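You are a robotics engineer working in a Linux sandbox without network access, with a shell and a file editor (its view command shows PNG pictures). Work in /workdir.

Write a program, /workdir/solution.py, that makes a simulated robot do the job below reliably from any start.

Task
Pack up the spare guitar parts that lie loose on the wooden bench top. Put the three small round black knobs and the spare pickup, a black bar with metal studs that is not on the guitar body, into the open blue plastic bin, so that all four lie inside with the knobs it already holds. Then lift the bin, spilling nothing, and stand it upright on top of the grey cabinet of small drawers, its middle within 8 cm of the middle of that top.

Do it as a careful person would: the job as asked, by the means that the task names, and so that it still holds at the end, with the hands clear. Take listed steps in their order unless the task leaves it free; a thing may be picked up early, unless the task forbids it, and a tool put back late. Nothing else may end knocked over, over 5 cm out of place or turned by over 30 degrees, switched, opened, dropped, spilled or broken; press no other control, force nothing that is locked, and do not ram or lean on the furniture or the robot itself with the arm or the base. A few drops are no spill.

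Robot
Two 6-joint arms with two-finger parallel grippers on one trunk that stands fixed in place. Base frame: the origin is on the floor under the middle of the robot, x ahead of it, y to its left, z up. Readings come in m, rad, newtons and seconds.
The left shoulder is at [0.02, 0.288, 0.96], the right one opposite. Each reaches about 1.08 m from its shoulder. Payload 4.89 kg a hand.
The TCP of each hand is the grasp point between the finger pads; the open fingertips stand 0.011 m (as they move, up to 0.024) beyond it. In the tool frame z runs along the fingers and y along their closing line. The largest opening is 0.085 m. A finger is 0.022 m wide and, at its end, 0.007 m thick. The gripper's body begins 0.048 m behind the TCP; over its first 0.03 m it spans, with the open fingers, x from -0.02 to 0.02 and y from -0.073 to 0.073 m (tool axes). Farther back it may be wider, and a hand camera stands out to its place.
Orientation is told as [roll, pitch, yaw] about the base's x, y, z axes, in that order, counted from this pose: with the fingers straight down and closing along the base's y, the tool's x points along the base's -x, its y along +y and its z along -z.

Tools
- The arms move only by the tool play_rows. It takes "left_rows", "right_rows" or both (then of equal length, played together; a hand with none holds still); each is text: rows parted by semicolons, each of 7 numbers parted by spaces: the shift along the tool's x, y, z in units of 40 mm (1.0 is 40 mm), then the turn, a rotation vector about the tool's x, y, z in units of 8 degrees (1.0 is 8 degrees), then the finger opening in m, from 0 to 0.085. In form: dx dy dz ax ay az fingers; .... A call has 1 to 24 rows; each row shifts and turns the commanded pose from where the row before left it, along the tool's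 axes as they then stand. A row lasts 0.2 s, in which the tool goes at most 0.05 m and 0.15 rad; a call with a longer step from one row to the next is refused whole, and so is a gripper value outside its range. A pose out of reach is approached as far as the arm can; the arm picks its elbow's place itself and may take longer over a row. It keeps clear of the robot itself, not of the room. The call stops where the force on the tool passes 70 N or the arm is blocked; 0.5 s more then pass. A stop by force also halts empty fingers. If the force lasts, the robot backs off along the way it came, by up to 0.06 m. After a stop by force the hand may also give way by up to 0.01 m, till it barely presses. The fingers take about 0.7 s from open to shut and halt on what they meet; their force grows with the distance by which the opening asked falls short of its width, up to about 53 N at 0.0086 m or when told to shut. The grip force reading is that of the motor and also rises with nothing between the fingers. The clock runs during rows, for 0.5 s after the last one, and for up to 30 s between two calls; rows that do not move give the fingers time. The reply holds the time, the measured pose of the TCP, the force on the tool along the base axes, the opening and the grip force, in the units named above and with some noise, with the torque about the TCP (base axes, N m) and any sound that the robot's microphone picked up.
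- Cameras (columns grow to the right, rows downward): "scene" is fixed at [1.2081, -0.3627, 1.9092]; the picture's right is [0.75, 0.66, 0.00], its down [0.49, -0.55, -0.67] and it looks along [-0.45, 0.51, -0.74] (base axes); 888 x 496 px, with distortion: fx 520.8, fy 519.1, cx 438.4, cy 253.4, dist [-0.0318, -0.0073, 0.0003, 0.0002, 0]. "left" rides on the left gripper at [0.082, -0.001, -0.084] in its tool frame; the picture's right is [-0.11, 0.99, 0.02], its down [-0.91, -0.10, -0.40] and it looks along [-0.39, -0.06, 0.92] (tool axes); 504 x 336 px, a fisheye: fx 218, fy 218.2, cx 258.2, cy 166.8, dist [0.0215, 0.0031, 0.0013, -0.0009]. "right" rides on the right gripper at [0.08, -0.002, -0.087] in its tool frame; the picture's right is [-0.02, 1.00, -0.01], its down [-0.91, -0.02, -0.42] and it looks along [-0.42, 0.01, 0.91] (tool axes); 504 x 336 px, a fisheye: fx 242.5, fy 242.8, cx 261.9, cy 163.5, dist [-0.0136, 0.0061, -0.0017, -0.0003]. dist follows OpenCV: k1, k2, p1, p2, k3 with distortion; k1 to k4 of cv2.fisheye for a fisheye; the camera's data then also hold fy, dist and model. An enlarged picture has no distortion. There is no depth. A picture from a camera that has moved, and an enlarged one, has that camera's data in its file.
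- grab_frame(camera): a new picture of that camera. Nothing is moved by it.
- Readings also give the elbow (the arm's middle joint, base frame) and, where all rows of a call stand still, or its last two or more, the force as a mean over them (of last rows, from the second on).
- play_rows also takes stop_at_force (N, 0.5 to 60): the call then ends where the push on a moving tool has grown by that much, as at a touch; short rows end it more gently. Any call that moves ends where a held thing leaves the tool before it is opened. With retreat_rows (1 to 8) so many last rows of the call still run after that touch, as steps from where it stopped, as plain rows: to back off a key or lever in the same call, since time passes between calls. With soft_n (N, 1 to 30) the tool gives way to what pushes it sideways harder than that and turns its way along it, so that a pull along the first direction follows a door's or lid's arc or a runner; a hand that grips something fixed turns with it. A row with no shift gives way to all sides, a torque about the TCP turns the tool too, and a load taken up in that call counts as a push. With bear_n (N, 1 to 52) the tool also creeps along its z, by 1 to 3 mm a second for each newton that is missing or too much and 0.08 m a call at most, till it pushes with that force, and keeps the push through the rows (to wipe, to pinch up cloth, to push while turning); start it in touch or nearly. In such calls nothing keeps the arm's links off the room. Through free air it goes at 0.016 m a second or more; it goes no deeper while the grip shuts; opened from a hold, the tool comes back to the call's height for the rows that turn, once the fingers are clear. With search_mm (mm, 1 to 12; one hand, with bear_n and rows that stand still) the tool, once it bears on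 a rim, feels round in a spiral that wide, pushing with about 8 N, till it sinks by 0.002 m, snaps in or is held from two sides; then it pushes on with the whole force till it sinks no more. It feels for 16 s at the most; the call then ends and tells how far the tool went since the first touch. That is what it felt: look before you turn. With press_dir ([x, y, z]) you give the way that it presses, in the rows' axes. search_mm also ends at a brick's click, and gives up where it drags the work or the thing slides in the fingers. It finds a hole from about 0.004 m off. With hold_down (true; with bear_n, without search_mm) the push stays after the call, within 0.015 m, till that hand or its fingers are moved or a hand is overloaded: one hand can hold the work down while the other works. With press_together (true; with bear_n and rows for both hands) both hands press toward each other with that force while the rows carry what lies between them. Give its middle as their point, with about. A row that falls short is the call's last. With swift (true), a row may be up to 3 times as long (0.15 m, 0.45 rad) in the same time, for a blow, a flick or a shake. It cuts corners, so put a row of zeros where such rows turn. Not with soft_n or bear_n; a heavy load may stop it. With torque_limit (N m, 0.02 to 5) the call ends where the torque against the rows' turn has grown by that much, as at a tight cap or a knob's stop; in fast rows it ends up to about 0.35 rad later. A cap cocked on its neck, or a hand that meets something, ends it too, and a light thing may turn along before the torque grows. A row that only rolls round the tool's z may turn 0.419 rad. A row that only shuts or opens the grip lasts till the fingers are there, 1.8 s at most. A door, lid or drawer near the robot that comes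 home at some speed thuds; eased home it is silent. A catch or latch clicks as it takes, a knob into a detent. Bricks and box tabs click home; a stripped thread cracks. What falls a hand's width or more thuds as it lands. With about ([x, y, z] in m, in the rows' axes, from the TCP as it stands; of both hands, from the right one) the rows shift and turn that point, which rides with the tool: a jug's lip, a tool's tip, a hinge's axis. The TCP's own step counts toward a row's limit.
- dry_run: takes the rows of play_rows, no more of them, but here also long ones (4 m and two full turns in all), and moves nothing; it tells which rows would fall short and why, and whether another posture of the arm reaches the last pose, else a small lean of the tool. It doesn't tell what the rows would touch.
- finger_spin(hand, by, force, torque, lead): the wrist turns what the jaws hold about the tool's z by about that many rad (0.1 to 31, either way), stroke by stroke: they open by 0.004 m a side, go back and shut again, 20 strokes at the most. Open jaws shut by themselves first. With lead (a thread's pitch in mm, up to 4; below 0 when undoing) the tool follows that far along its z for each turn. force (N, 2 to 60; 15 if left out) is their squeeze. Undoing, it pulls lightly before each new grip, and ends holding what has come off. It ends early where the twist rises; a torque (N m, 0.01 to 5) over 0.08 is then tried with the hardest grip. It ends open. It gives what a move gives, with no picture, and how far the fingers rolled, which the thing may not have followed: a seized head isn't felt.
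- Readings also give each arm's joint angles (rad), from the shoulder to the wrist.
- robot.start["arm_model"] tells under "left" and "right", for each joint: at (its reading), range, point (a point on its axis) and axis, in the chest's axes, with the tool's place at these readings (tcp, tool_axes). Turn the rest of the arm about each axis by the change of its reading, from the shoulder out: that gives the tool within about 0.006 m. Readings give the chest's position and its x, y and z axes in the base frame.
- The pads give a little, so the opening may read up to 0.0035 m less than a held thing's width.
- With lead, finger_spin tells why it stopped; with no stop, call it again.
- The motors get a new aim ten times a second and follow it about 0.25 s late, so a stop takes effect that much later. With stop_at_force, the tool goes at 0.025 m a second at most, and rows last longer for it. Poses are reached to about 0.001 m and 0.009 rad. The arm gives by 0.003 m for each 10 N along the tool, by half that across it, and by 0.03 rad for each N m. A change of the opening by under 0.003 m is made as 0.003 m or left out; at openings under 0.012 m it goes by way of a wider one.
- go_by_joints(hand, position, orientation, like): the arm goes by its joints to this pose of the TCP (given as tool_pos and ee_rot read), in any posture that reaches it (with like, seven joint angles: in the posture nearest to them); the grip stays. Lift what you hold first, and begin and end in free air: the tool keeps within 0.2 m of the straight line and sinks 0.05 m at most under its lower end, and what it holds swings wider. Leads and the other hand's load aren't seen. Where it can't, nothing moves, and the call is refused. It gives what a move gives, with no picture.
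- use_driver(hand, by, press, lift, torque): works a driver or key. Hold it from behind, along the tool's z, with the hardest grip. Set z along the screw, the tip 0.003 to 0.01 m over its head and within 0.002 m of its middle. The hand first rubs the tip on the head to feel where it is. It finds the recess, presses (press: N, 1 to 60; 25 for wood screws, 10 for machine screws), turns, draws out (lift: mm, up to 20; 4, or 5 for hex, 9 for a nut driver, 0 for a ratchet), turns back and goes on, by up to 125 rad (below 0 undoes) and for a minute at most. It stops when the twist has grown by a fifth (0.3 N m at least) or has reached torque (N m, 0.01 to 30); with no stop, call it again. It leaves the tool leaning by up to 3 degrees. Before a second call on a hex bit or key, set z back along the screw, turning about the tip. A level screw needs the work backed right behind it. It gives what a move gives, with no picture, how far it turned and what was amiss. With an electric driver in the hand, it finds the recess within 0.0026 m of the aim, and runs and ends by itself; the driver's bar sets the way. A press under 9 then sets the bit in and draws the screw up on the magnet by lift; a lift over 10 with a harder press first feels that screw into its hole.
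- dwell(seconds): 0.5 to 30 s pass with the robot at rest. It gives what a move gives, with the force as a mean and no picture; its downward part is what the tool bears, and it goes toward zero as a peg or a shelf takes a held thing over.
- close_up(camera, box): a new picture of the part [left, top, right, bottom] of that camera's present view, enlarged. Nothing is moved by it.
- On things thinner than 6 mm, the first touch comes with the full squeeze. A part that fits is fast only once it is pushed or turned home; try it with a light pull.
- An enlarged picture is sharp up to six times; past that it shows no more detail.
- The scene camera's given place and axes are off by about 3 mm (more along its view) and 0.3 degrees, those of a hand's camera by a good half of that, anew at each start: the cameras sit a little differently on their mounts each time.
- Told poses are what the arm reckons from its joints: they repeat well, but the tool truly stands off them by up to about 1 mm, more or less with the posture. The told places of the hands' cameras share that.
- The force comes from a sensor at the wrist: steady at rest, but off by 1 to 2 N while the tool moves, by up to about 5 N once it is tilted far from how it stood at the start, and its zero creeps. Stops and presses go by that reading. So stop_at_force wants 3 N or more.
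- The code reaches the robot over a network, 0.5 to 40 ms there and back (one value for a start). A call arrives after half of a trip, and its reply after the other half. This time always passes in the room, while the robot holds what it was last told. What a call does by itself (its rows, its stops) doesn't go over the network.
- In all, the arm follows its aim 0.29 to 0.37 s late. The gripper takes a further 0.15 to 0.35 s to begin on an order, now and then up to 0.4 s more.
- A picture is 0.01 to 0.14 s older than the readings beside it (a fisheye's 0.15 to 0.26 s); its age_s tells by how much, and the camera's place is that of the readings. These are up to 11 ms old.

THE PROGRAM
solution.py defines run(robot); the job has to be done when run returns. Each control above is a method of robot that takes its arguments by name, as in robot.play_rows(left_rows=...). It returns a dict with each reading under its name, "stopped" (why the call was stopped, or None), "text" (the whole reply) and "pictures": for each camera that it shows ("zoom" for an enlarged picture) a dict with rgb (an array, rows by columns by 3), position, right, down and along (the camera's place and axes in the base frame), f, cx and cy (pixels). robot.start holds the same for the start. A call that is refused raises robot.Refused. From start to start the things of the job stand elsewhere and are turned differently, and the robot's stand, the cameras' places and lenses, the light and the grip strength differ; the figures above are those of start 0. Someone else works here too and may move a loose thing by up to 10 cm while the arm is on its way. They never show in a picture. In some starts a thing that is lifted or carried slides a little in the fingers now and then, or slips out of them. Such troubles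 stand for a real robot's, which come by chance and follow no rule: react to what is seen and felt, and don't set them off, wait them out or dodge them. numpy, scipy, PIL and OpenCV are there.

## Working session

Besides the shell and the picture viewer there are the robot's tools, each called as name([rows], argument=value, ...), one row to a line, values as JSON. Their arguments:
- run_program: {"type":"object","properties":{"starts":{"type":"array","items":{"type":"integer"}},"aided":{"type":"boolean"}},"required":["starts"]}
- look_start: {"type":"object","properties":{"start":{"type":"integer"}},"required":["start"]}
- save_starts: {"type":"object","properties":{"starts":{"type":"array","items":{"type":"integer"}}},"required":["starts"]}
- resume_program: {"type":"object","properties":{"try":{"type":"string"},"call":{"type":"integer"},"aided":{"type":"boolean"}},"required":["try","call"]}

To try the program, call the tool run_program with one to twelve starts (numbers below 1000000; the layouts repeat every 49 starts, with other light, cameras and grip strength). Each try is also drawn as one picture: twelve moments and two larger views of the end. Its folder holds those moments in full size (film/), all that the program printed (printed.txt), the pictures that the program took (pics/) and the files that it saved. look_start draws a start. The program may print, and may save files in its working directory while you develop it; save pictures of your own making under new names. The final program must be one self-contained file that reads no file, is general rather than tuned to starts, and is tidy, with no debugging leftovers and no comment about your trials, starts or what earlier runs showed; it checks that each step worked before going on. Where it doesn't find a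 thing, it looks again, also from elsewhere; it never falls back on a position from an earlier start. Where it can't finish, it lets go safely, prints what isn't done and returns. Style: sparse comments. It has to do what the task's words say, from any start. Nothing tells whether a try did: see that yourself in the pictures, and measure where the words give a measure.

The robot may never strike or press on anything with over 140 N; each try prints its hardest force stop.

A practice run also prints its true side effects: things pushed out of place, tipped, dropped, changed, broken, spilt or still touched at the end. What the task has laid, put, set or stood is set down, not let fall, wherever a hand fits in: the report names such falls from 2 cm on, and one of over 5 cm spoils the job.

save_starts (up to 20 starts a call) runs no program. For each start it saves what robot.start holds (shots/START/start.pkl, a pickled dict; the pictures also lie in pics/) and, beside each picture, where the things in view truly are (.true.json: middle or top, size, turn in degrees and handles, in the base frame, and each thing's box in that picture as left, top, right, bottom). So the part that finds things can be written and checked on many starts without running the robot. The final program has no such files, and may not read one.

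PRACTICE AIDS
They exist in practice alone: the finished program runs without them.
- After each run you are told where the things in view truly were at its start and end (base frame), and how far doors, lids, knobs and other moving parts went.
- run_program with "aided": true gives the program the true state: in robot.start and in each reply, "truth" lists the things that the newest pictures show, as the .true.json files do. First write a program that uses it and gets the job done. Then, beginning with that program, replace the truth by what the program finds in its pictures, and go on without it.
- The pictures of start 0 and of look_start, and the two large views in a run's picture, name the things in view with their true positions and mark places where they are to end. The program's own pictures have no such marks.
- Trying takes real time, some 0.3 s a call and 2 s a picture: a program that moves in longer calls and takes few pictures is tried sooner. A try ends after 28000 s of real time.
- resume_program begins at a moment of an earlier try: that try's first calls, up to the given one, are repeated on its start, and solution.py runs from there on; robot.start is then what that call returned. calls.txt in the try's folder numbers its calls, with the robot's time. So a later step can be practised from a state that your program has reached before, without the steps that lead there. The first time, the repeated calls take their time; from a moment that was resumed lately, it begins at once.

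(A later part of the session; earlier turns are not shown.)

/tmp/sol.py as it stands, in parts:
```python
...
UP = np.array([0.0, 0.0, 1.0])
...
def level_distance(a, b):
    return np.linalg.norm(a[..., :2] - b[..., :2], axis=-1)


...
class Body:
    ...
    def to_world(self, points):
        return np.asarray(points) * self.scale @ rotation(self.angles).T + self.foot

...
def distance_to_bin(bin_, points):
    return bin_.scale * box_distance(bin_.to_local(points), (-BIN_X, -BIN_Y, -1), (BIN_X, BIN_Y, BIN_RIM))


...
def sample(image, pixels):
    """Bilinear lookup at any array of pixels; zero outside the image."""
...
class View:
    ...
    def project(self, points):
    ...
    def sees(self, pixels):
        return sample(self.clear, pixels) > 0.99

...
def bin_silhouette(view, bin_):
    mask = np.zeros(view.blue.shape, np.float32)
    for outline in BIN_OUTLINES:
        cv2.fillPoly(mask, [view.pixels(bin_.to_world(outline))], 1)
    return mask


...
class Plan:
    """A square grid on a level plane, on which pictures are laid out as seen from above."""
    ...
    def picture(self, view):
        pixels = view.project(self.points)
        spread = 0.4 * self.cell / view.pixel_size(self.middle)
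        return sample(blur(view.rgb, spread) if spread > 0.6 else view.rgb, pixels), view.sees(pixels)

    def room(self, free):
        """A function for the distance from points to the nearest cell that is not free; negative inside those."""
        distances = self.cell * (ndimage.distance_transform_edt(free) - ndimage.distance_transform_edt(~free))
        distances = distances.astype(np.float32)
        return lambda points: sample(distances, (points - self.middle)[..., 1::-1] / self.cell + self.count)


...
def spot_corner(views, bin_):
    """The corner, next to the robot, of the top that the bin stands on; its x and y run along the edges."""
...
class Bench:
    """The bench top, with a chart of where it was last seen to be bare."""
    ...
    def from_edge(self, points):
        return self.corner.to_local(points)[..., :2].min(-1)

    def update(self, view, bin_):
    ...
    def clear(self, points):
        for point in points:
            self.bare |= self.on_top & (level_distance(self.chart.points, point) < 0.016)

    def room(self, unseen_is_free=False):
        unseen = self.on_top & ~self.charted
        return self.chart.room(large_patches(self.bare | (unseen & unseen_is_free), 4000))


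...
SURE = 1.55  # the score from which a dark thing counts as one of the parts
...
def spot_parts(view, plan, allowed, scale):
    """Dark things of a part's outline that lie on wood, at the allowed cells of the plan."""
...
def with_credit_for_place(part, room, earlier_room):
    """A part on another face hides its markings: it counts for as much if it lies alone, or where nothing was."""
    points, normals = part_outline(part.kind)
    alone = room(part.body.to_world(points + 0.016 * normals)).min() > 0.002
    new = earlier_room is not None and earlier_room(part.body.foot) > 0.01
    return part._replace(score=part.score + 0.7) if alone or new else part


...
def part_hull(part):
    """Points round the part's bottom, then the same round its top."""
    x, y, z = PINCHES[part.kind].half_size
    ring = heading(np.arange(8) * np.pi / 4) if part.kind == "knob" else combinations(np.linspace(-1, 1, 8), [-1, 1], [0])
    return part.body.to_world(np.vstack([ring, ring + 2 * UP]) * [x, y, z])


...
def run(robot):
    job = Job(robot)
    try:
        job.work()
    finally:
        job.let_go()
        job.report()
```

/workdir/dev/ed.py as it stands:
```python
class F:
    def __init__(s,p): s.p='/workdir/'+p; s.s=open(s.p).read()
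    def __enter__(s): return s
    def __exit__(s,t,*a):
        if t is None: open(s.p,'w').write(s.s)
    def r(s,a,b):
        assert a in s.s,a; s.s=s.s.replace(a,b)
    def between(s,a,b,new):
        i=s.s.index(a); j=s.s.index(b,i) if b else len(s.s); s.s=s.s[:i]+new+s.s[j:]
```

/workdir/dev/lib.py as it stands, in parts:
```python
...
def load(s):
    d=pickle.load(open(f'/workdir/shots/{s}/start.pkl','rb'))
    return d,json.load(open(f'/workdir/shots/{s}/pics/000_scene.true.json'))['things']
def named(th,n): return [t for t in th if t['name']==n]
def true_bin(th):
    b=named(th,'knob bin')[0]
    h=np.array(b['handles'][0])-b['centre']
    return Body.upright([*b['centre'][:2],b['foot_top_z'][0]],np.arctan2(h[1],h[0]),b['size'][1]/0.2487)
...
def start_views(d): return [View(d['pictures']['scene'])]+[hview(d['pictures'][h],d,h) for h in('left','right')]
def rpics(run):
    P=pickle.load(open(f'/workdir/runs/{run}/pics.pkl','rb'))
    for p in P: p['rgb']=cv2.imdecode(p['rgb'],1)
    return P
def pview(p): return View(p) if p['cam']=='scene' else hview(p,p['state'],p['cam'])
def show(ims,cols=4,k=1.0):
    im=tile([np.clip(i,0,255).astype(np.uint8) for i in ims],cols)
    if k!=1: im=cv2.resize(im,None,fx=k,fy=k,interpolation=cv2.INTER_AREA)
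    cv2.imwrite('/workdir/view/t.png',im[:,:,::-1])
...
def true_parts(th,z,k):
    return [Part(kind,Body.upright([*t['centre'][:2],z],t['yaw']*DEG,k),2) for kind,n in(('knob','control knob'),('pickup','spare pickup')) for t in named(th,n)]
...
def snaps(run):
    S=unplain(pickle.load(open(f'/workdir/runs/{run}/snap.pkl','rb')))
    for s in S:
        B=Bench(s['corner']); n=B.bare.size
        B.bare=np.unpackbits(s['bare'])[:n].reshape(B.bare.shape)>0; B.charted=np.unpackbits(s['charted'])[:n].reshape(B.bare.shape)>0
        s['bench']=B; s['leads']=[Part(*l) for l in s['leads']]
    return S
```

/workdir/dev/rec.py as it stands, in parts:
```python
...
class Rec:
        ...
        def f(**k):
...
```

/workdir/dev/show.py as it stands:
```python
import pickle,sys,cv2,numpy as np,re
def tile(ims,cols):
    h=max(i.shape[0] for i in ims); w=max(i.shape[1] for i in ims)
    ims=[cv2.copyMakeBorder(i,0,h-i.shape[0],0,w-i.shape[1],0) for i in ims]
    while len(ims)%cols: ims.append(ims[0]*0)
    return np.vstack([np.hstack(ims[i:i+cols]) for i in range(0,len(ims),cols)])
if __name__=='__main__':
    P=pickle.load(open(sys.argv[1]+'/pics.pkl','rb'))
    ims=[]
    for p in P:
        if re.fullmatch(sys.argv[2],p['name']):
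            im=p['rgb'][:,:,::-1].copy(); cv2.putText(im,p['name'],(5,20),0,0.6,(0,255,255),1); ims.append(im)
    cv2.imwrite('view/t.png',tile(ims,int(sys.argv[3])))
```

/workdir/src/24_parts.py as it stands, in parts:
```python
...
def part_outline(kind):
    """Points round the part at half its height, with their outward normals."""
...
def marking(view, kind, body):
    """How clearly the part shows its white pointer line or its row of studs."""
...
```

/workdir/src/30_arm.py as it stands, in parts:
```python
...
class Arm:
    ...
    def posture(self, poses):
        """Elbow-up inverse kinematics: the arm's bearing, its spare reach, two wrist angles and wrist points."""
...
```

View /workdir/view/t.png

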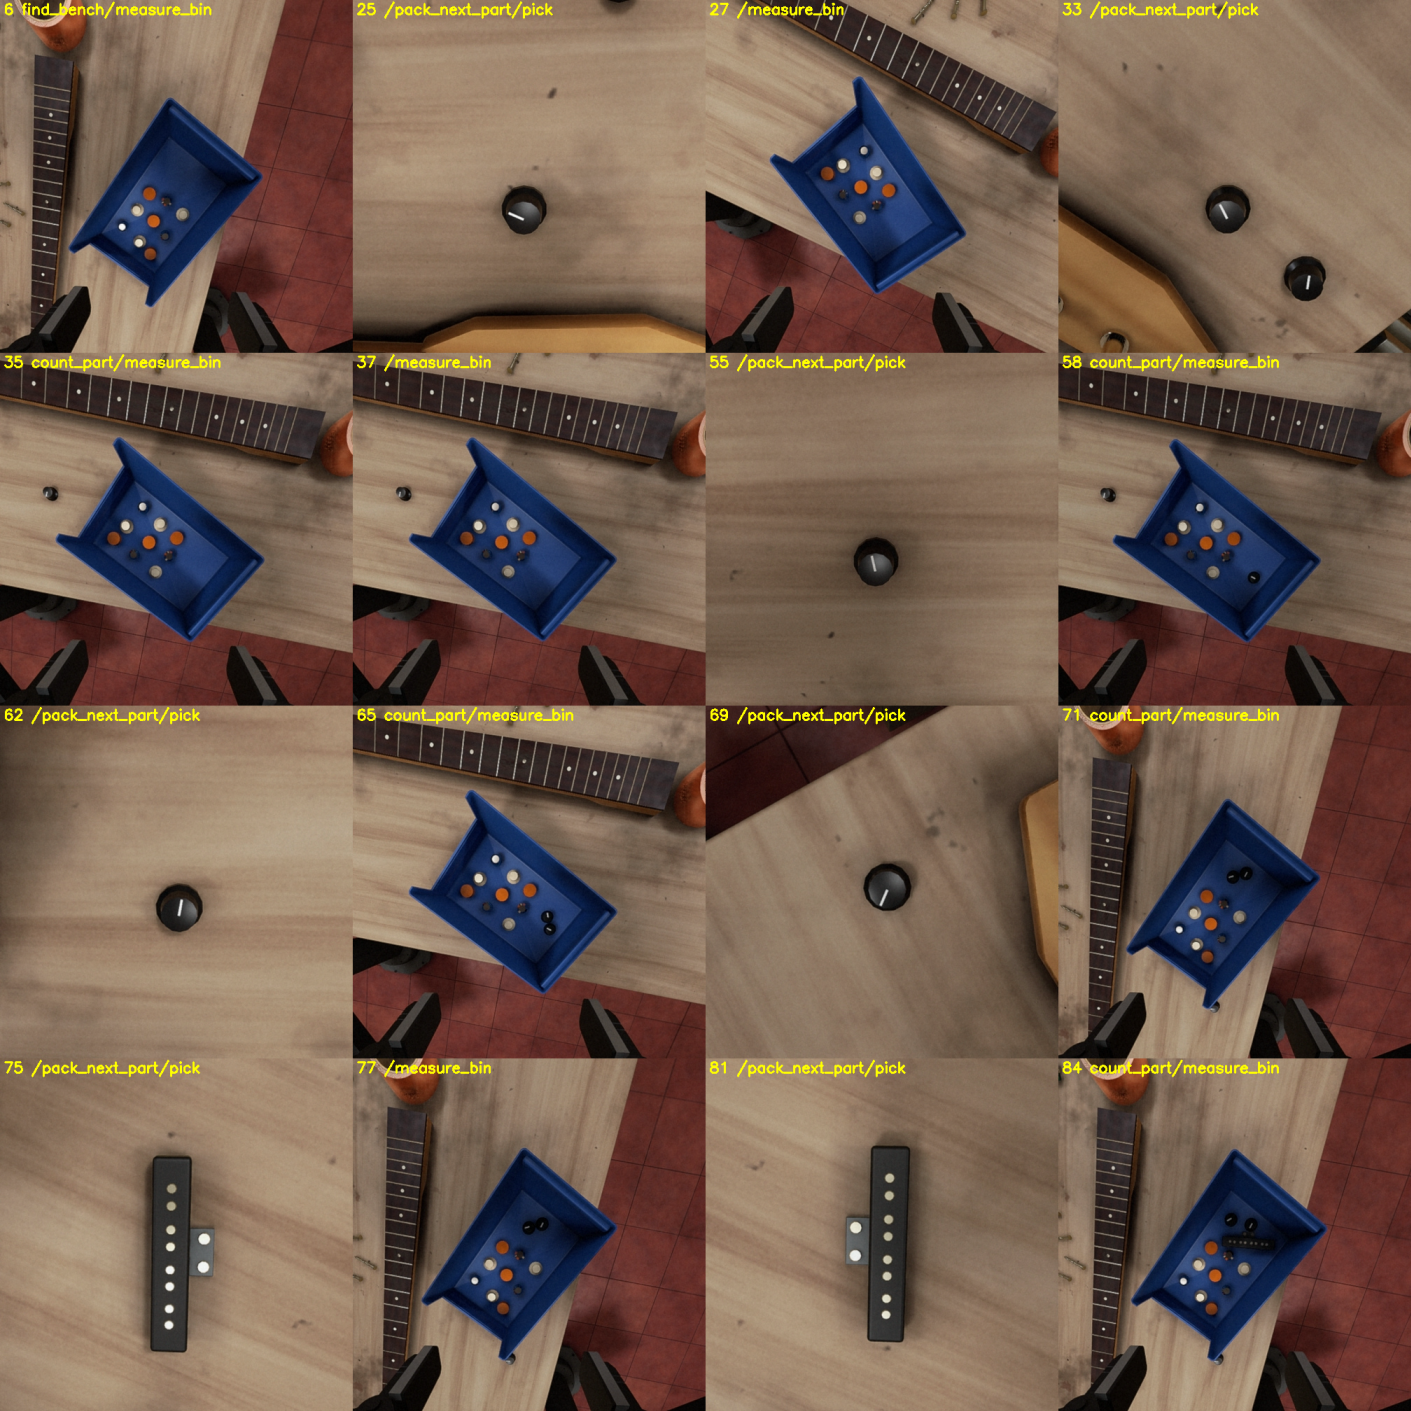

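```bash
cd /workdir/dev; nproc; free -g | head -2; cat > t14.py <<'E'
# detector benchmark over all recorded zoom pictures that carry truth
from lib import *
from multiprocessing import Pool
import re,os
cv2.setNumThreads(1)
def one(run):
    out=[]
    try: P=rpics(run)
    except Exception: return out
    d,th0=load(int(run.split('start')[1])%49) ; b=true_bin(th0); z=b.foot[2]+0.001
    S=None
    if os.path.exists(f'/workdir/runs/{run}/snap.pkl'):
        try: S=snaps(run)
        except Exception: S=None
    if S: corner=S[-1]['corner']; z=corner.foot[2]
    else:
        b.foot[2]=z; corner=spot_corner(start_views(d),b)
    B=Bench(corner)
    for i,p in enumerate(P):
        if not p.get('zoom') or not p.get('truth'): continue
        th=p['truth']+(P[i-1].get('truth') or [])
        if named(th,'knob bin'): b=true_bin(th)
        if abs(b.foot[2]-z)>0.01 or re.search('cabinet|shelved|measure_bin',p['name']): continue
        v=pview(p); ray=v.axes@np.array([*((np.array(v.clear.shape[::-1])/2-v.centre)/v.focal),1])
        m=v.position+ray*(z-v.position[2])/ray[2]; dist=np.linalg.norm(m-v.position)
        radius=0.06 if 'pick' in p['name'] else dist*v.clear.shape[0]/2/v.focal[0]*1.1
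        plan=Plan(m,min(radius,0.3),0.002)
        allowed=(B.from_edge(plan.points)>-0.01)&(distance_to_bin(b,plan.points)>0)&(sample(bin_silhouette(v,b),v.project(plan.points))<0.5)
        parts=spot_parts(v,plan,allowed,b.scale)
        B.update(v,b); room=B.room()
        T=true_parts(th,z,b.scale); used=set(); done=[]
        for t in T:
            if any(level_distance(t.body.foot,q)<0.003 for q in done): continue
            done.append(t.body.foot)
            near=[j for j,q in enumerate(parts) if q.kind==t.kind and level_distance(q.body.foot,t.body.foot)<0.014]
            used|=set(near)
            if abs(t.body.foot-m)[:2].max()<radius-0.02 and v.sees(v.project(part_hull(t))).all() and not sample(bin_silhouette(v,b),v.project(part_hull(t))).any():
                q=max((parts[j] for j in near),key=by_score,default=None)
                out.append(('T',run,i,p['name'][-12:],t.kind,round(radius,2),round(float(q.score),2) if q else 0,round(float(level_distance(q.body.foot,t.body.foot)*1000),1) if q else 0,t.body.foot))
        for j,q in enumerate(parts):
            if j not in used:
                c=with_credit_for_place(q,room,None)
                if c.score>1.3: out.append(('F',run,i,p['name'][-12:],q.kind,round(radius,2),round(float(q.score),2),round(float(c.score),2),q.body.foot))
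    return out
if __name__=='__main__':
    runs=[r.split('/')[-1] for r in sorted(glob.glob('/workdir/runs/'+(sys.argv[1] if len(sys.argv)>1 else '*')))]
    with Pool() as pool: R=sum(pool.map(one,runs,1),[])
    pickle.dump(R,open('/tmp/det.pkl','wb'))
    for kind in('knob','pickup'):
      for lo,hi in((0,.07),(.07,.2),(.2,1)):
        T=[r for r in R if r[0]=='T' and r[4]==kind and lo<r[5]<=hi]
        if T: print(kind,lo,hi,len(T),'score pct',np.percentile([r[6] for r in T],[0,5,10,25,50]).round(2),'err',np.percentile([r[7] for r in T],[50,90,100]))
    for r in R:
        if r[0]=='T' and (r[6]<(SURE if r[5]<.2 else 0.9) or r[7]>6): print(*r[:-1],r[-1].round(3))
    for r in R:
        if r[0]=='F' and r[5]<.2 and r[7]>1.4: print(*r[:-1],r[-1].round(3))
    print('far false >SURE',sum(r[0]=='F' and r[5]>=.2 and r[6]>SURE for r in R),'with credit',sum(r[0]=='F' and r[5]>=.2 and r[7]>SURE for r in R))
E
export OMP_NUM_THREADS=1 OPENBLAS_NUM_THREADS=1; time python t14.py
```

```text
2
               total        used        free      shared  buff/cache   available
Mem:               3           0           3           0           0           3
knob 0 0.07 46 score pct [0.   1.56 1.69 1.78 2.03] err [2.2  2.95 4.4 ]
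knob 0.07 0.2 214 score pct [1.   1.36 1.47 1.77 2.09] err [1.9  3.57 7.7 ]
knob 0.2 1 312 score pct [0.   1.01 1.09 1.3  1.49] err [ 3.1  6.3 10.7]
pickup 0 0.07 25 score pct [1.86 1.88 1.9  1.96 2.03] err [7.4  9.02 9.4 ]
pickup 0.07 0.2 76 score pct [0.   1.37 1.84 1.93 2.05] err [ 7.8  9.2 10.2]
pickup 0.2 1 164 score pct [0.   0.   1.48 1.69 1.81] err [ 6.5   8.67 13.  ]
T 006_start17 3 bin pickup 0.39 1.32 6.7 [0.603 0.543 0.912]
T 006_start17 7 survey pickup 0.38 1.75 9.6 [0.603 0.543 0.912]
T 006_start17 26 spare pickup pickup 0.06 1.93 8.4 [0.603 0.543 0.912]
T 006_start2 5 survey pickup 0.39 1.9 9.2 [0.538 0.158 0.883]
T 006_start2 7 survey pickup 0.4 1.67 7.3 [0.538 0.158 0.883]
T 006_start2 9 survey knob 0.4 1.09 8.2 [0.406 0.161 0.883]
T 006_start2 9 survey knob 0.4 1.1 8.0 [0.443 0.121 0.883]
T 006_start2 9 survey pickup 0.4 1.91 8.7 [0.538 0.158 0.883]
T 006_start2 26 spare pickup pickup 0.06 2.05 9.4 [0.538 0.158 0.883]
T 007_start1 3 bin pickup 0.38 1.47 6.1 [0.397 0.078 0.814]
T 007_start1 7 survey knob 0.4 2.01 7.2 [0.567 0.114 0.814]
T 007_start1 7 survey pickup 0.4 1.79 9.0 [0.397 0.078 0.814]
T 007_start1 9 survey knob 0.4 0 0 [0.567 0.114 0.814]
T 007_start1 24 control knob knob 0.16 2.6 6.5 [0.442 0.133 0.814]
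T 007_start10 3 bin knob 0.39 0 0 [0.415 0.225 0.889]
T 007_start10 3 bin knob 0.39 1.14 8.0 [0.486 0.172 0.889]
T 007_start10 5 survey pickup 0.4 1.55 8.0 [ 0.482 -0.026  0.889]
T 007_start10 7 survey pickup 0.39 1.51 6.6 [ 0.482 -0.026  0.889]
T 007_start10 22 control knob knob 0.16 1.12 1.3 [0.404 0.127 0.889]
T 007_start12 3 bin knob 0.36 0 0 [0.358 0.115 0.907]
T 007_start12 5 survey knob 0.38 0 0 [0.358 0.115 0.907]
T 007_start12 5 survey pickup 0.38 1.77 10.8 [0.508 0.064 0.907]
T 007_start12 7 survey pickup 0.39 1.8 7.4 [0.508 0.064 0.907]
T 007_start15 3 bin knob 0.42 0 0 [0.428 0.36  0.83 ]
T 007_start15 3 bin pickup 0.42 1.59 10.5 [0.508 0.194 0.83 ]
T 007_start19 5 survey pickup 0.4 1.91 7.2 [0.402 0.069 0.832]
T 007_start19 9 survey knob 0.39 1.9 10.7 [0.468 0.187 0.832]
T 007_start19 11 survey knob 0.39 0 0 [0.468 0.187 0.832]
T 007_start19 22 control knob knob 0.17 1.23 2.8 [0.422 0.123 0.832]
T 007_start23 9 survey knob 0.38 1.29 8.8 [0.387 0.219 0.876]
T 007_start23 26 spare pickup pickup 0.06 2.09 7.6 [0.437 0.13  0.876]
T 007_start26 5 survey pickup 0.39 1.68 8.0 [0.736 0.411 0.92 ]
T 007_start26 7 survey knob 0.39 0 0 [0.464 0.708 0.92 ]
T 007_start26 9 survey knob 0.39 0.84 7.8 [0.542 0.366 0.92 ]
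T 007_start26 11 survey pickup 0.39 1.18 9.3 [0.736 0.411 0.92 ]
T 007_start26 26 spare pickup pickup 0.06 1.96 7.4 [0.736 0.411 0.92 ]
T 007_start31 1 bin knob 0.39 1.73 6.3 [0.362 0.015 0.905]
T 007_start31 5 survey pickup 0.39 1.71 7.9 [0.483 0.017 0.905]
T 007_start31 20 control knob knob 0.16 1.27 5.5 [0.362 0.015 0.905]
T 007_start31 26 spare pickup pickup 0.06 1.93 6.8 [0.483 0.017 0.905]
T 007_start35 5 survey pickup 0.39 2.0 12.5 [0.331 0.028 0.893]
T 007_start35 7 survey pickup 0.39 1.74 7.7 [0.331 0.028 0.893]
T 007_start4 24 control knob knob 0.16 1.03 1.7 [0.393 0.201 0.905]
T 007_start7 1 bin knob 0.41 1.83 10.4 [0.327 0.054 0.887]
T 007_start7 1 bin knob 0.41 1.38 6.7 [ 0.407 -0.066  0.887]
T 007_start7 3 bin pickup 0.39 1.35 7.4 [0.546 0.055 0.887]
T 007_start7 5 survey pickup 0.4 1.67 10.7 [0.546 0.055 0.887]
T 007_start7 7 survey knob 0.4 1.02 7.2 [0.327 0.054 0.887]
T 007_start7 7 survey knob 0.4 2.24 9.6 [ 0.407 -0.066  0.887]
T 007_start7 7 survey pickup 0.4 1.94 13.0 [0.546 0.055 0.887]
T 007_start7 9 survey knob 0.4 0 0 [0.256 0.194 0.887]
T 010_start0 4 /find_bench pickup 0.39 1.78 6.9 [0.46  0.029 0.832]
T 010_start0 19 /survey/scan pickup 0.38 2.08 6.6 [0.46  0.029 0.832]
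T 010_start0 39 /pack/scan pickup 0.17 2.16 6.1 [0.46  0.029 0.832]
T 010_start0 55 /survey/scan pickup 0.37 1.59 6.2 [0.46  0.029 0.832]
T 010_start0 59 /survey/scan pickup 0.37 1.75 6.6 [0.46  0.029 0.832]
T 010_start0 74 /pack/pick pickup 0.06 2.22 7.4 [0.46  0.029 0.832]
T 010_start7 4 /find_bench knob 0.42 1.1 7.0 [0.327 0.054 0.887]
T 010_start7 4 /find_bench knob 0.42 2.24 9.1 [0.256 0.194 0.887]
T 010_start7 4 /find_bench knob 0.42 1.38 6.3 [ 0.407 -0.066  0.887]
T 010_start7 15 /survey/scan knob 0.39 1.77 6.7 [0.256 0.194 0.887]
T 010_start7 17 /survey/scan pickup 0.39 1.91 7.6 [0.546 0.055 0.887]
T 010_start7 19 /survey/scan knob 0.39 2.03 7.4 [0.327 0.054 0.887]
T 010_start7 19 /survey/scan pickup 0.39 2.05 7.2 [0.546 0.055 0.887]
T 010_start7 25 /pack/scan knob 0.18 1.29 2.6 [0.327 0.054 0.887]
T 010_start7 27 /pack/scan knob 0.18 2.55 7.7 [ 0.407 -0.066  0.887]
T 010_start7 47 /pack/scan pickup 0.18 2.1 9.4 [0.546 0.055 0.887]
T 010_start7 49 /pack/scan pickup 0.18 2.33 9.9 [0.546 0.055 0.887]
T 010_start7 51 /pack/scan pickup 0.18 1.94 9.3 [0.546 0.055 0.887]
T 010_start7 71 /survey/scan knob 0.38 1.18 7.8 [0.256 0.194 0.887]
T 010_start7 81 /survey/scan pickup 0.38 0 0 [0.546 0.055 0.887]
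T 010_start7 85 /pack/scan pickup 0.18 2.24 9.8 [0.546 0.055 0.887]
T 010_start7 87 /pack/scan pickup 0.18 1.99 9.2 [0.546 0.055 0.887]
T 010_start7 109 /survey/scan knob 0.38 2.18 9.1 [0.256 0.194 0.887]
T 010_start7 119 /pack/scan pickup 0.18 2.16 10.2 [0.546 0.055 0.887]
T 010_start7 121 /pack/scan pickup 0.18 1.88 8.9 [0.546 0.055 0.887]
T 010_start7 143 /survey/scan knob 0.39 1.68 10.7 [0.256 0.194 0.887]
T 010_start7 145 /survey/scan knob 0.39 1.77 6.6 [0.256 0.194 0.887]
T 010_start7 147 /survey/scan pickup 0.39 1.91 7.4 [0.546 0.055 0.887]
T 010_start7 149 /survey/scan pickup 0.39 2.11 7.3 [0.546 0.055 0.887]
T 011_start19 13 /survey/scan knob 0.38 1.84 7.9 [0.468 0.187 0.832]
T 011_start19 17 /survey/scan pickup 0.38 2.05 6.5 [0.402 0.069 0.832]
T 011_start19 19 /survey/scan pickup 0.38 2.02 6.7 [0.402 0.069 0.832]
T 011_start19 23 /pack/scan knob 0.18 1.47 0.5 [0.422 0.123 0.832]
T 011_start19 30 /pack/scan pickup 0.18 1.93 7.8 [0.402 0.069 0.832]
T 011_start19 39 /pack/pick knob 0.06 0 0 [0.572 0.434 0.832]
T 011_start2 4 /find_bench knob 0.42 0 0 [0.457 0.412 0.883]
T 011_start2 4 /find_bench pickup 0.42 1.69 8.9 [0.538 0.158 0.883]
T 011_start2 13 /survey/scan pickup 0.39 1.93 7.8 [0.538 0.158 0.883]
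T 011_start2 17 /survey/scan pickup 0.39 1.99 6.2 [0.538 0.158 0.883]
T 011_start2 19 /survey/scan pickup 0.39 1.77 7.3 [0.538 0.158 0.883]
T 011_start2 23 /pack/scan pickup 0.18 2.11 9.0 [0.538 0.158 0.883]
T 011_start2 39 /pack/scan pickup 0.18 2.18 8.7 [0.538 0.158 0.883]
T 011_start2 43 /pack/scan pickup 0.18 2.05 8.6 [0.538 0.158 0.883]
T 011_start2 45 /pack/scan pickup 0.17 2.29 9.0 [0.538 0.158 0.883]
T 011_start2 53 /survey/scan pickup 0.39 1.7 6.8 [0.538 0.158 0.883]
T 011_start2 55 /survey/scan pickup 0.39 2.03 8.8 [0.538 0.158 0.883]
T 011_start2 57 /survey/scan pickup 0.39 0 0 [0.538 0.158 0.883]
T 011_start2 61 /survey/scan pickup 0.39 1.86 6.9 [0.538 0.158 0.883]
T 011_start2 93 /pack/scan knob 0.18 1.48 1.9 [0.457 0.412 0.883]
T 011_start2 99 /pack/scan knob 0.18 1.46 1.2 [0.457 0.412 0.883]
T 011_start2 105 /survey/scan pickup 0.39 1.93 7.4 [0.538 0.158 0.883]
T 011_start2 107 /survey/scan pickup 0.39 1.76 7.6 [0.538 0.158 0.883]
T 011_start2 111 /survey/scan pickup 0.39 1.78 7.5 [0.538 0.158 0.883]
T 011_start2 119 /pack/scan pickup 0.18 2.05 8.7 [0.538 0.158 0.883]
T 011_start2 121 /pack/scan pickup 0.17 2.28 8.4 [0.538 0.158 0.883]
T 011_start2 131 /survey/scan pickup 0.39 1.67 7.3 [0.538 0.158 0.883]
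T 011_start2 133 /survey/scan pickup 0.39 2.02 9.0 [0.538 0.158 0.883]
T 011_start2 135 /survey/scan pickup 0.39 0 0 [0.538 0.158 0.883]
T 011_start2 139 /survey/scan pickup 0.39 1.92 6.8 [0.538 0.158 0.883]
T 011_start2 147 /pack/scan pickup 0.18 2.2 8.7 [0.538 0.158 0.883]
T 011_start2 149 /pack/scan knob 0.18 1.51 2.0 [0.457 0.412 0.883]
T 011_start2 171 /pack/scan pickup 0.18 2.08 9.0 [0.538 0.158 0.883]
T 011_start2 173 /pack/scan pickup 0.17 2.27 8.8 [0.538 0.158 0.883]
T 011_start2 177 /pack/scan knob 0.18 1.5 1.5 [0.457 0.412 0.883]
T 011_start2 185 /survey/scan pickup 0.39 1.92 7.4 [0.538 0.158 0.883]
T 011_start2 187 /survey/scan pickup 0.39 1.73 6.3 [0.538 0.158 0.883]
T 011_start2 189 /survey/scan pickup 0.39 1.94 6.2 [0.538 0.158 0.883]
T 011_start2 191 /survey/scan pickup 0.39 1.77 7.2 [0.538 0.158 0.883]
T 011_start2 197 /pack/scan pickup 0.18 2.01 9.0 [0.538 0.158 0.883]
T 011_start2 199 /pack/scan pickup 0.17 2.3 9.1 [0.538 0.158 0.883]
T 011_start2 203 /pack/scan knob 0.18 1.47 1.2 [0.457 0.412 0.883]
T 011_start2 209 /pack/scan pickup 0.18 1.84 6.5 [0.538 0.158 0.883]
T 011_start2 211 /survey/scan pickup 0.39 1.69 7.1 [0.538 0.158 0.883]
T 011_start2 213 /survey/scan pickup 0.39 2.02 8.7 [0.538 0.158 0.883]
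T 011_start2 215 /survey/scan pickup 0.39 0 0 [0.538 0.158 0.883]
T 011_start2 219 /survey/scan pickup 0.39 1.86 7.0 [0.538 0.158 0.883]
T 011_start2 227 /pack/scan pickup 0.18 2.18 8.2 [0.538 0.158 0.883]
T 011_start2 229 /pack/scan knob 0.18 1.51 1.9 [0.457 0.412 0.883]
T 011_start2 233 /pack/scan knob 0.18 1.46 1.4 [0.457 0.412 0.883]
T 011_start2 251 /pack/scan knob 0.18 1.47 1.4 [0.457 0.412 0.883]
T 011_start2 257 /pack/scan knob 0.18 1.47 1.4 [0.457 0.412 0.883]
T 011_start2 259 /pack/scan pickup 0.18 1.88 6.7 [0.538 0.158 0.883]
T 011_start2 261 /survey/scan pickup 0.39 1.95 7.4 [0.538 0.158 0.883]
T 011_start2 263 /survey/scan pickup 0.39 1.69 6.3 [0.538 0.158 0.883]
T 011_start2 267 /survey/scan pickup 0.39 1.91 7.5 [0.538 0.158 0.883]
T 011_start2 273 /pack/scan pickup 0.18 2.03 8.3 [0.538 0.158 0.883]
T 011_start2 275 /pack/scan pickup 0.17 2.3 8.6 [0.538 0.158 0.883]
T 011_start2 279 /pack/scan knob 0.18 1.53 1.3 [0.457 0.412 0.883]
T 011_start2 285 /pack/scan pickup 0.18 1.83 6.6 [0.538 0.158 0.883]
T 011_start2 287 /survey/scan pickup 0.39 1.68 7.1 [0.538 0.158 0.883]
T 011_start2 289 /survey/scan pickup 0.39 2.01 8.6 [0.538 0.158 0.883]
T 011_start2 291 /survey/scan pickup 0.39 0 0 [0.538 0.158 0.883]
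T 011_start2 295 /survey/scan pickup 0.39 1.91 6.6 [0.538 0.158 0.883]
T 011_start2 309 /pack/scan knob 0.18 1.51 1.0 [0.457 0.412 0.883]
T 011_start2 329 /pack/scan pickup 0.18 2.01 8.3 [0.538 0.158 0.883]
T 011_start2 331 /pack/scan pickup 0.17 2.29 9.0 [0.538 0.158 0.883]
T 011_start2 333 /pack/scan knob 0.18 1.48 0.8 [0.457 0.412 0.883]
T 011_start2 339 /pack/scan pickup 0.18 1.84 6.9 [0.538 0.158 0.883]
T 011_start2 341 /pack/scan knob 0.18 1.44 1.1 [0.457 0.412 0.883]
T 011_start2 345 /survey/scan pickup 0.39 1.92 7.4 [0.538 0.158 0.883]
T 011_start2 347 /survey/scan pickup 0.39 1.7 7.5 [0.538 0.158 0.883]
T 011_start2 351 /survey/scan pickup 0.39 1.78 7.4 [0.538 0.158 0.883]
T 011_start2 359 /pack/scan pickup 0.18 2.07 8.7 [0.538 0.158 0.883]
T 011_start2 361 /pack/scan pickup 0.17 2.29 8.9 [0.538 0.158 0.883]
T 011_start2 363 /pack/scan pickup 0.18 1.99 8.9 [0.538 0.158 0.883]
T 011_start2 365 /pack/scan pickup 0.17 2.13 9.3 [0.538 0.158 0.883]
T 011_start2 367 /pack/scan pickup 0.18 1.87 6.9 [0.538 0.158 0.883]
T 011_start2 369 /pack/scan knob 0.18 1.49 1.5 [0.457 0.412 0.883]
T 011_start2 371 /survey/scan pickup 0.39 1.73 7.1 [0.538 0.158 0.883]
T 011_start2 373 /survey/scan pickup 0.39 2.02 9.0 [0.538 0.158 0.883]
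T 011_start2 375 /survey/scan pickup 0.39 0 0 [0.538 0.158 0.883]
T 011_start2 379 /survey/scan pickup 0.39 1.89 7.0 [0.538 0.158 0.883]
T 011_start2 385 /pack/scan pickup 0.18 2.18 8.9 [0.538 0.158 0.883]
T 011_start2 411 /pack/scan knob 0.18 1.47 1.6 [0.457 0.412 0.883]
T 011_start2 419 /pack/scan pickup 0.18 1.83 7.0 [0.538 0.158 0.883]
T 011_start2 423 /survey/scan pickup 0.39 1.96 7.4 [0.538 0.158 0.883]
T 011_start2 425 /survey/scan pickup 0.39 1.73 6.6 [0.538 0.158 0.883]
T 011_start2 427 /survey/scan pickup 0.39 1.93 6.2 [0.538 0.158 0.883]
T 011_start2 429 /survey/scan pickup 0.39 1.87 7.6 [0.538 0.158 0.883]
T 011_start2 435 /pack/scan pickup 0.18 2.03 8.5 [0.538 0.158 0.883]
T 011_start2 437 /pack/scan pickup 0.17 2.29 9.2 [0.538 0.158 0.883]
T 011_start2 441 /pack/scan knob 0.18 1.47 1.6 [0.457 0.412 0.883]
T 011_start2 447 /pack/scan pickup 0.18 1.85 6.6 [0.538 0.158 0.883]
T 011_start2 449 /survey/scan pickup 0.39 1.65 7.3 [0.538 0.158 0.883]
T 011_start2 451 /survey/scan pickup 0.39 2.05 9.2 [0.538 0.158 0.883]
T 011_start2 453 /survey/scan pickup 0.39 0 0 [0.538 0.158 0.883]
T 011_start2 457 /survey/scan pickup 0.39 1.93 6.5 [0.538 0.158 0.883]
T 011_start2 465 /pack/scan pickup 0.18 2.17 8.3 [0.538 0.158 0.883]
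T 011_start2 489 /pack/scan knob 0.18 1.47 1.5 [0.457 0.412 0.883]
T 011_start2 497 /pack/scan pickup 0.18 1.83 6.8 [0.538 0.158 0.883]
T 011_start2 499 /pack/scan knob 0.18 1.53 0.6 [0.457 0.412 0.883]
T 011_start2 501 /survey/scan pickup 0.39 1.92 7.4 [0.538 0.158 0.883]
T 011_start2 503 /survey/scan pickup 0.39 1.71 6.4 [0.538 0.158 0.883]
T 011_start2 507 /survey/scan pickup 0.39 1.74 7.6 [0.538 0.158 0.883]
T 011_start26 4 /find_bench knob 0.39 0 0 [0.464 0.708 0.92 ]
T 011_start26 4 /find_bench pickup 0.39 1.6 7.6 [0.736 0.411 0.92 ]
T 011_start26 17 /survey/scan pickup 0.38 1.98 7.9 [0.736 0.411 0.92 ]
T 011_start26 19 /survey/scan pickup 0.37 1.82 6.2 [0.736 0.411 0.92 ]
T 011_start6 25 /pack/scan knob 0.17 1.39 3.1 [0.445 0.083 0.914]
T 011_start6 46 /pack/scan pickup 0.16 2.15 8.2 [ 0.501 -0.068  0.914]
T 011_start6 50 /pack/pick pickup 0.06 1.96 8.0 [ 0.501 -0.068  0.914]
T 011_start7 4 /find_bench knob 0.42 1.09 6.9 [0.327 0.054 0.887]
T 011_start7 4 /find_bench knob 0.42 2.37 8.4 [0.256 0.194 0.887]
T 011_start7 4 /find_bench knob 0.42 1.35 6.3 [ 0.407 -0.066  0.887]
T 011_start7 15 /survey/scan knob 0.39 1.78 6.4 [0.256 0.194 0.887]
T 011_start7 17 /survey/scan pickup 0.38 1.91 7.5 [0.546 0.055 0.887]
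T 011_start7 19 /survey/scan knob 0.38 1.99 7.4 [0.327 0.054 0.887]
T 011_start7 19 /survey/scan pickup 0.38 2.01 6.8 [0.546 0.055 0.887]
T 011_start7 25 /pack/scan knob 0.18 1.24 2.8 [0.327 0.054 0.887]
T 011_start7 41 /pack/scan knob 0.18 1.54 3.6 [ 0.407 -0.066  0.887]
T 011_start7 50 /pack/scan pickup 0.18 1.92 7.8 [0.546 0.055 0.887]
T 011_start7 66 /survey/scan knob 0.39 1.16 8.6 [0.256 0.194 0.887]
T 011_start7 72 /survey/scan knob 0.38 1.8 8.8 [0.256 0.194 0.887]
T 011_start7 76 /survey/scan pickup 0.38 0 0 [0.546 0.055 0.887]
T 011_start7 88 /pack/scan pickup 0.18 2.19 9.3 [0.546 0.055 0.887]
T 011_start7 92 /pack/pick pickup 0.06 2.17 9.2 [0.546 0.055 0.887]
T 011_start9 4 /find_bench pickup 0.39 1.74 7.4 [0.485 0.087 0.904]
T 011_start9 13 /survey/scan knob 0.38 0 0 [0.383 0.077 0.904]
T 011_start9 13 /survey/scan pickup 0.38 0 0 [0.485 0.087 0.904]
T 011_start9 33 /pack/scan knob 0.17 1.07 4.6 [0.383 0.077 0.904]
T 011_start9 33 /pack/scan pickup 0.17 1.87 6.1 [0.485 0.087 0.904]
T 011_start9 63 /pack/scan pickup 0.17 2.1 7.8 [0.485 0.087 0.904]
T 011_start9 65 /pack/pick pickup 0.06 2.08 9.1 [0.485 0.087 0.904]
T 014_start2 4 /find_bench knob 0.42 0 0 [0.457 0.412 0.883]
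T 014_start2 4 /find_bench pickup 0.42 1.81 9.5 [0.538 0.158 0.883]
T 014_start2 13 /survey/scan pickup 0.39 1.92 7.5 [0.538 0.158 0.883]
T 014_start2 15 /survey/scan pickup 0.39 1.77 7.3 [0.538 0.158 0.883]
T 014_start2 19 /survey/scan pickup 0.39 1.76 7.4 [0.538 0.158 0.883]
T 014_start2 23 xt_part/scan pickup 0.17 2.11 9.2 [0.538 0.158 0.883]
T 014_start2 45 xt_part/scan pickup 0.17 2.04 8.5 [0.538 0.158 0.883]
T 014_start2 49 xt_part/scan pickup 0.17 2.07 8.7 [0.538 0.158 0.883]
T 014_start2 51 xt_part/pick pickup 0.06 2.08 8.1 [0.538 0.158 0.883]
T 014_start2 71 xt_part/scan pickup 0.17 2.04 7.8 [ 0.788 -0.041  0.883]
T 014_start2 79 xt_part/pick pickup 0.06 1.96 7.6 [ 0.788 -0.041  0.883]
T 014_start25 4 /find_bench pickup 0.4 1.91 7.0 [0.44  0.038 0.924]
T 014_start25 13 /survey/scan knob 0.37 1.33 6.5 [0.399 0.143 0.924]
T 014_start25 15 /survey/scan pickup 0.38 1.79 7.8 [0.44  0.038 0.924]
T 014_start25 19 /survey/scan pickup 0.38 2.01 6.6 [0.44  0.038 0.924]
T 014_start25 34 xt_part/pick knob 0.06 1.53 2.8 [0.473 0.136 0.924]
T 014_start25 48 /survey/scan pickup 0.36 0 0 [0.44  0.038 0.924]
T 014_start25 74 xt_part/pick pickup 0.06 2.06 8.7 [0.44  0.038 0.924]
T 014_start26 4 /find_bench knob 0.39 0 0 [0.464 0.708 0.92 ]
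T 014_start26 4 /find_bench pickup 0.39 1.54 7.4 [0.736 0.411 0.92 ]
T 014_start26 17 /survey/scan pickup 0.37 2.0 7.9 [0.736 0.411 0.92 ]
T 014_start26 19 /survey/scan pickup 0.37 1.83 6.8 [0.736 0.411 0.92 ]
T 014_start26 54 xt_part/scan pickup 0.16 0 0 [0.736 0.411 0.92 ]
T 014_start26 72 xt_part/scan pickup 0.16 0 0 [0.736 0.411 0.92 ]
T 014_start26 84 /survey/scan pickup 0.37 1.51 6.1 [0.736 0.411 0.92 ]
T 014_start26 86 /survey/scan pickup 0.37 0 0 [0.736 0.411 0.92 ]
T 014_start26 88 xt_part/scan pickup 0.16 0 0 [0.736 0.411 0.92 ]
T 014_start26 98 xt_part/scan pickup 0.16 0 0 [0.736 0.411 0.92 ]
T 014_start4 23 xt_part/scan knob 0.17 1.01 1.9 [0.393 0.201 0.903]
T 014_start4 29 xt_part/scan knob 0.17 1.0 1.7 [0.393 0.201 0.903]
T 014_start4 31 xt_part/scan knob 0.17 1.01 3.2 [0.393 0.201 0.903]
T 014_start4 43 /survey/scan pickup 0.39 2.07 8.2 [0.512 0.101 0.903]
T 014_start4 55 xt_part/pick knob 0.06 1.44 2.3 [0.393 0.201 0.903]
T 014_start4 75 xt_part/pick pickup 0.06 2.09 8.5 [0.512 0.101 0.903]
T 014_start4 81 xt_part/pick pickup 0.06 2.18 8.7 [0.512 0.101 0.903]
T 014_start6 4 /find_bench pickup 0.39 1.63 6.5 [ 0.501 -0.068  0.915]
T 014_start6 25 xt_part/scan knob 0.17 1.15 2.9 [0.37  0.107 0.915]
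T 014_start6 86 xt_part/scan pickup 0.17 2.11 6.5 [ 0.501 -0.068  0.915]
T 014_start6 88 xt_part/pick pickup 0.06 1.88 7.1 [ 0.501 -0.068  0.915]
T 014_start7 4 /find_bench knob 0.41 1.1 6.9 [0.327 0.054 0.887]
T 014_start7 4 /find_bench knob 0.41 2.45 8.5 [0.256 0.194 0.887]
T 014_start7 4 /find_bench knob 0.41 1.28 6.1 [ 0.407 -0.066  0.887]
T 014_start7 4 /find_bench pickup 0.41 1.76 6.1 [0.546 0.055 0.887]
T 014_start7 15 /survey/scan knob 0.39 1.75 6.8 [0.256 0.194 0.887]
T 014_start7 17 /survey/scan pickup 0.39 1.92 7.3 [0.546 0.055 0.887]
T 014_start7 19 /survey/scan knob 0.39 1.95 7.2 [0.327 0.054 0.887]
T 014_start7 19 /survey/scan pickup 0.39 2.05 7.2 [0.546 0.055 0.887]
T 014_start7 48 xt_part/pick pickup 0.06 2.18 8.9 [0.546 0.055 0.887]
F 007_start31 24 control knob pickup 0.16 1.62 1.62 [0.492 0.028 0.905]
F 011_start19 39 /pack/pick pickup 0.06 1.65 1.65 [0.545 0.41  0.832]
F 011_start2 79 /pack/scan knob 0.18 1.45 1.45 [0.614 0.298 0.883]
F 011_start2 341 /pack/scan knob 0.18 1.53 1.53 [0.559 0.307 0.883]
F 011_start2 369 /pack/scan knob 0.18 1.45 1.45 [0.594 0.273 0.883]
F 014_start26 35 xt_part/pick pickup 0.06 0.81 1.51 [0.57  0.389 0.92 ]
F 014_start26 35 xt_part/pick pickup 0.06 0.79 1.49 [0.552 0.333 0.92 ]
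far false >SURE 1 with credit 2
real	4m59.601s
user	9m22.151s
sys	0m20.618s
```

```bash
cd /workdir/dev; python - <<'E'
from ed import F
with F('src/24_parts.py') as f:
    f.r("wood = (seen & (light > 0.45) & (tint < 0.06)).astype(np.float32)","wood = (~allowed | ~seen | (light > 0.4) & (tint < 0.06)).astype(np.float32)")
with F('src/30_arm.py') as f:
    f.r("for _ in range(4):\n            posture = self.posture(path)","for _ in range(14):\n            posture = self.posture(path)")
E
cat > t14.py <<'E'
# detector features over all recorded zoom pictures that carry truth -> /tmp/det.pkl
from lib import *
from multiprocessing import Pool
import re,os
cv2.setNumThreads(1)
def one(run):
    out=[]
    try: P=rpics(run)[:125]
    except Exception: return out
    d,th0=load(int(run.split('start')[1])%49) ; b=true_bin(th0); z=b.foot[2]+0.001
    S=None
    if os.path.exists(f'/workdir/runs/{run}/snap.pkl'):
        try: S=snaps(run)
        except Exception: S=None
    if S: corner=S[-1]['corner']; z=corner.foot[2]
    else:
        b.foot[2]=z; corner=spot_corner(start_views(d),b)
    B=Bench(corner)
    for i,p in enumerate(P):
        if not p.get('zoom') or not p.get('truth'): continue
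        th=p['truth']+(P[i-1].get('truth') or [])
        if named(th,'knob bin'): b=true_bin(th)
        if abs(b.foot[2]-z)>0.01 or re.search('cabinet|shelved|measure_bin|find_bench|^bin$',p['name']): continue
        v=pview(p); ray=v.axes@np.array([*((np.array(v.clear.shape[::-1])/2-v.centre)/v.focal),1])
        m=v.position+ray*(z-v.position[2])/ray[2]; dist=np.linalg.norm(m-v.position)
        radius=0.06 if '/pick' in p['name'] else dist*v.clear.shape[0]/2/v.focal[0]*1.1
        plan=Plan(m,min(radius,0.3),0.002)
        allowed=(B.from_edge(plan.points)>-0.01)&(distance_to_bin(b,plan.points)>0)&(sample(bin_silhouette(v,b),v.project(plan.points))<0.5)
        parts=spot_parts(v,plan,allowed,b.scale)
        B.update(v,b); room=B.room(unseen_is_free=True)
        T=true_parts(th,z,b.scale); done=[]
        base=dict(run=run,i=i,name=p['name'][-12:],r=round(radius,2))
        for t in T:
            if any(level_distance(t.body.foot,q)<0.003 for q in done): continue
            done.append(t.body.foot)
            if not any(q.kind==t.kind and level_distance(q.body.foot,t.body.foot)<0.016 for q in parts) and abs(t.body.foot-m)[:2].max()<min(radius,.3)-0.02 and v.sees(v.project(part_hull(t))).all() and not sample(bin_silhouette(v,b),v.project(part_hull(t))).any():
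                out.append(dict(base,label='miss',kind=t.kind,foot=t.body.foot))
        for q in parts:
            pts,nrm=part_outline(q.kind); mk=marking(v,q.kind,q.body)
            ring=[q.body.to_world(pts+g*nrm) for g in(0.008,0.012,0.016,0.02,0.025)]
            pl=Plan(q.body.foot+UP*.01,0.04 if q.kind=='knob' else .08,0.001 if q.kind=='knob' else .002)
            out.append(dict(base,label='T' if any(q.kind==t.kind and level_distance(q.body.foot,t.body.foot)<0.016 for t in T) else 'F',kind=q.kind,foot=q.body.foot,mark=mk,con=q.score-mk,
              alone=np.array([((room(g)>0)|(B.from_edge(g)<0.006)|(distance_to_bin(b,g)<0.006)) for g in ring]),img=pl.picture(v)[0].astype(np.uint8)))
    return out
if __name__=='__main__':
    runs=[r.split('/')[-1] for r in sorted(glob.glob('/workdir/runs/'+(sys.argv[1] if len(sys.argv)>1 else '*')))]
    with Pool() as pool: R=sum(pool.map(one,runs,1),[])
    pickle.dump(R,open('/tmp/det.pkl','wb')); print(len(R))
E
export OMP_NUM_THREADS=1 OPENBLAS_NUM_THREADS=1; time python t14.py
cat > t15.py <<'E'
from lib import *
R=pickle.load(open('/tmp/det.pkl','rb'))
print('miss',[(r['run'],r['i'],r['kind'],r['r']) for r in R if r['label']=='miss'])
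ims=[]
for kind in('knob','pickup'):
  for lo,hi in((0,.2),(.2,1)):
    for xk in (0,1):
      im=np.full((420,420,3),255,np.uint8)
      for lab,col in(('F',(255,0,0)),('T',(0,150,0))):
        for r in R:
            if r['label']==lab and r['kind']==kind and lo<r['r']<=hi:
                a=r['alone'][1:4].mean()+np.random.uniform(-.01,.01)
                x=a if xk==0 else (r['con']-.6)/.4; y=(r['con']+r['mark'])/3 if xk==0 else a
                cv2.circle(im,(int(10+400*x),int(410-400*y)),2,col,-1)
      if xk==0: cv2.line(im,(0,int(410-400*1.55/3)),(420,int(410-400*1.55/3)),(0,0,255))
      cv2.putText(im,f"{kind} {hi} "+("score/alone" if xk==0 else "alone/con"),(100,15),0,.5,(0,0,0)); cv2.rectangle(im,(0,0),(419,419),0); ims.append(im)
show(ims,4)
E
python t15.py
```

```text
2753
miss [('011_start19', 39, 'knob', 0.06), ('014_start25', 48, 'pickup', np.float64(0.36))]
real	3m36.857s
user	6m50.292s
sys	0m14.809s
```

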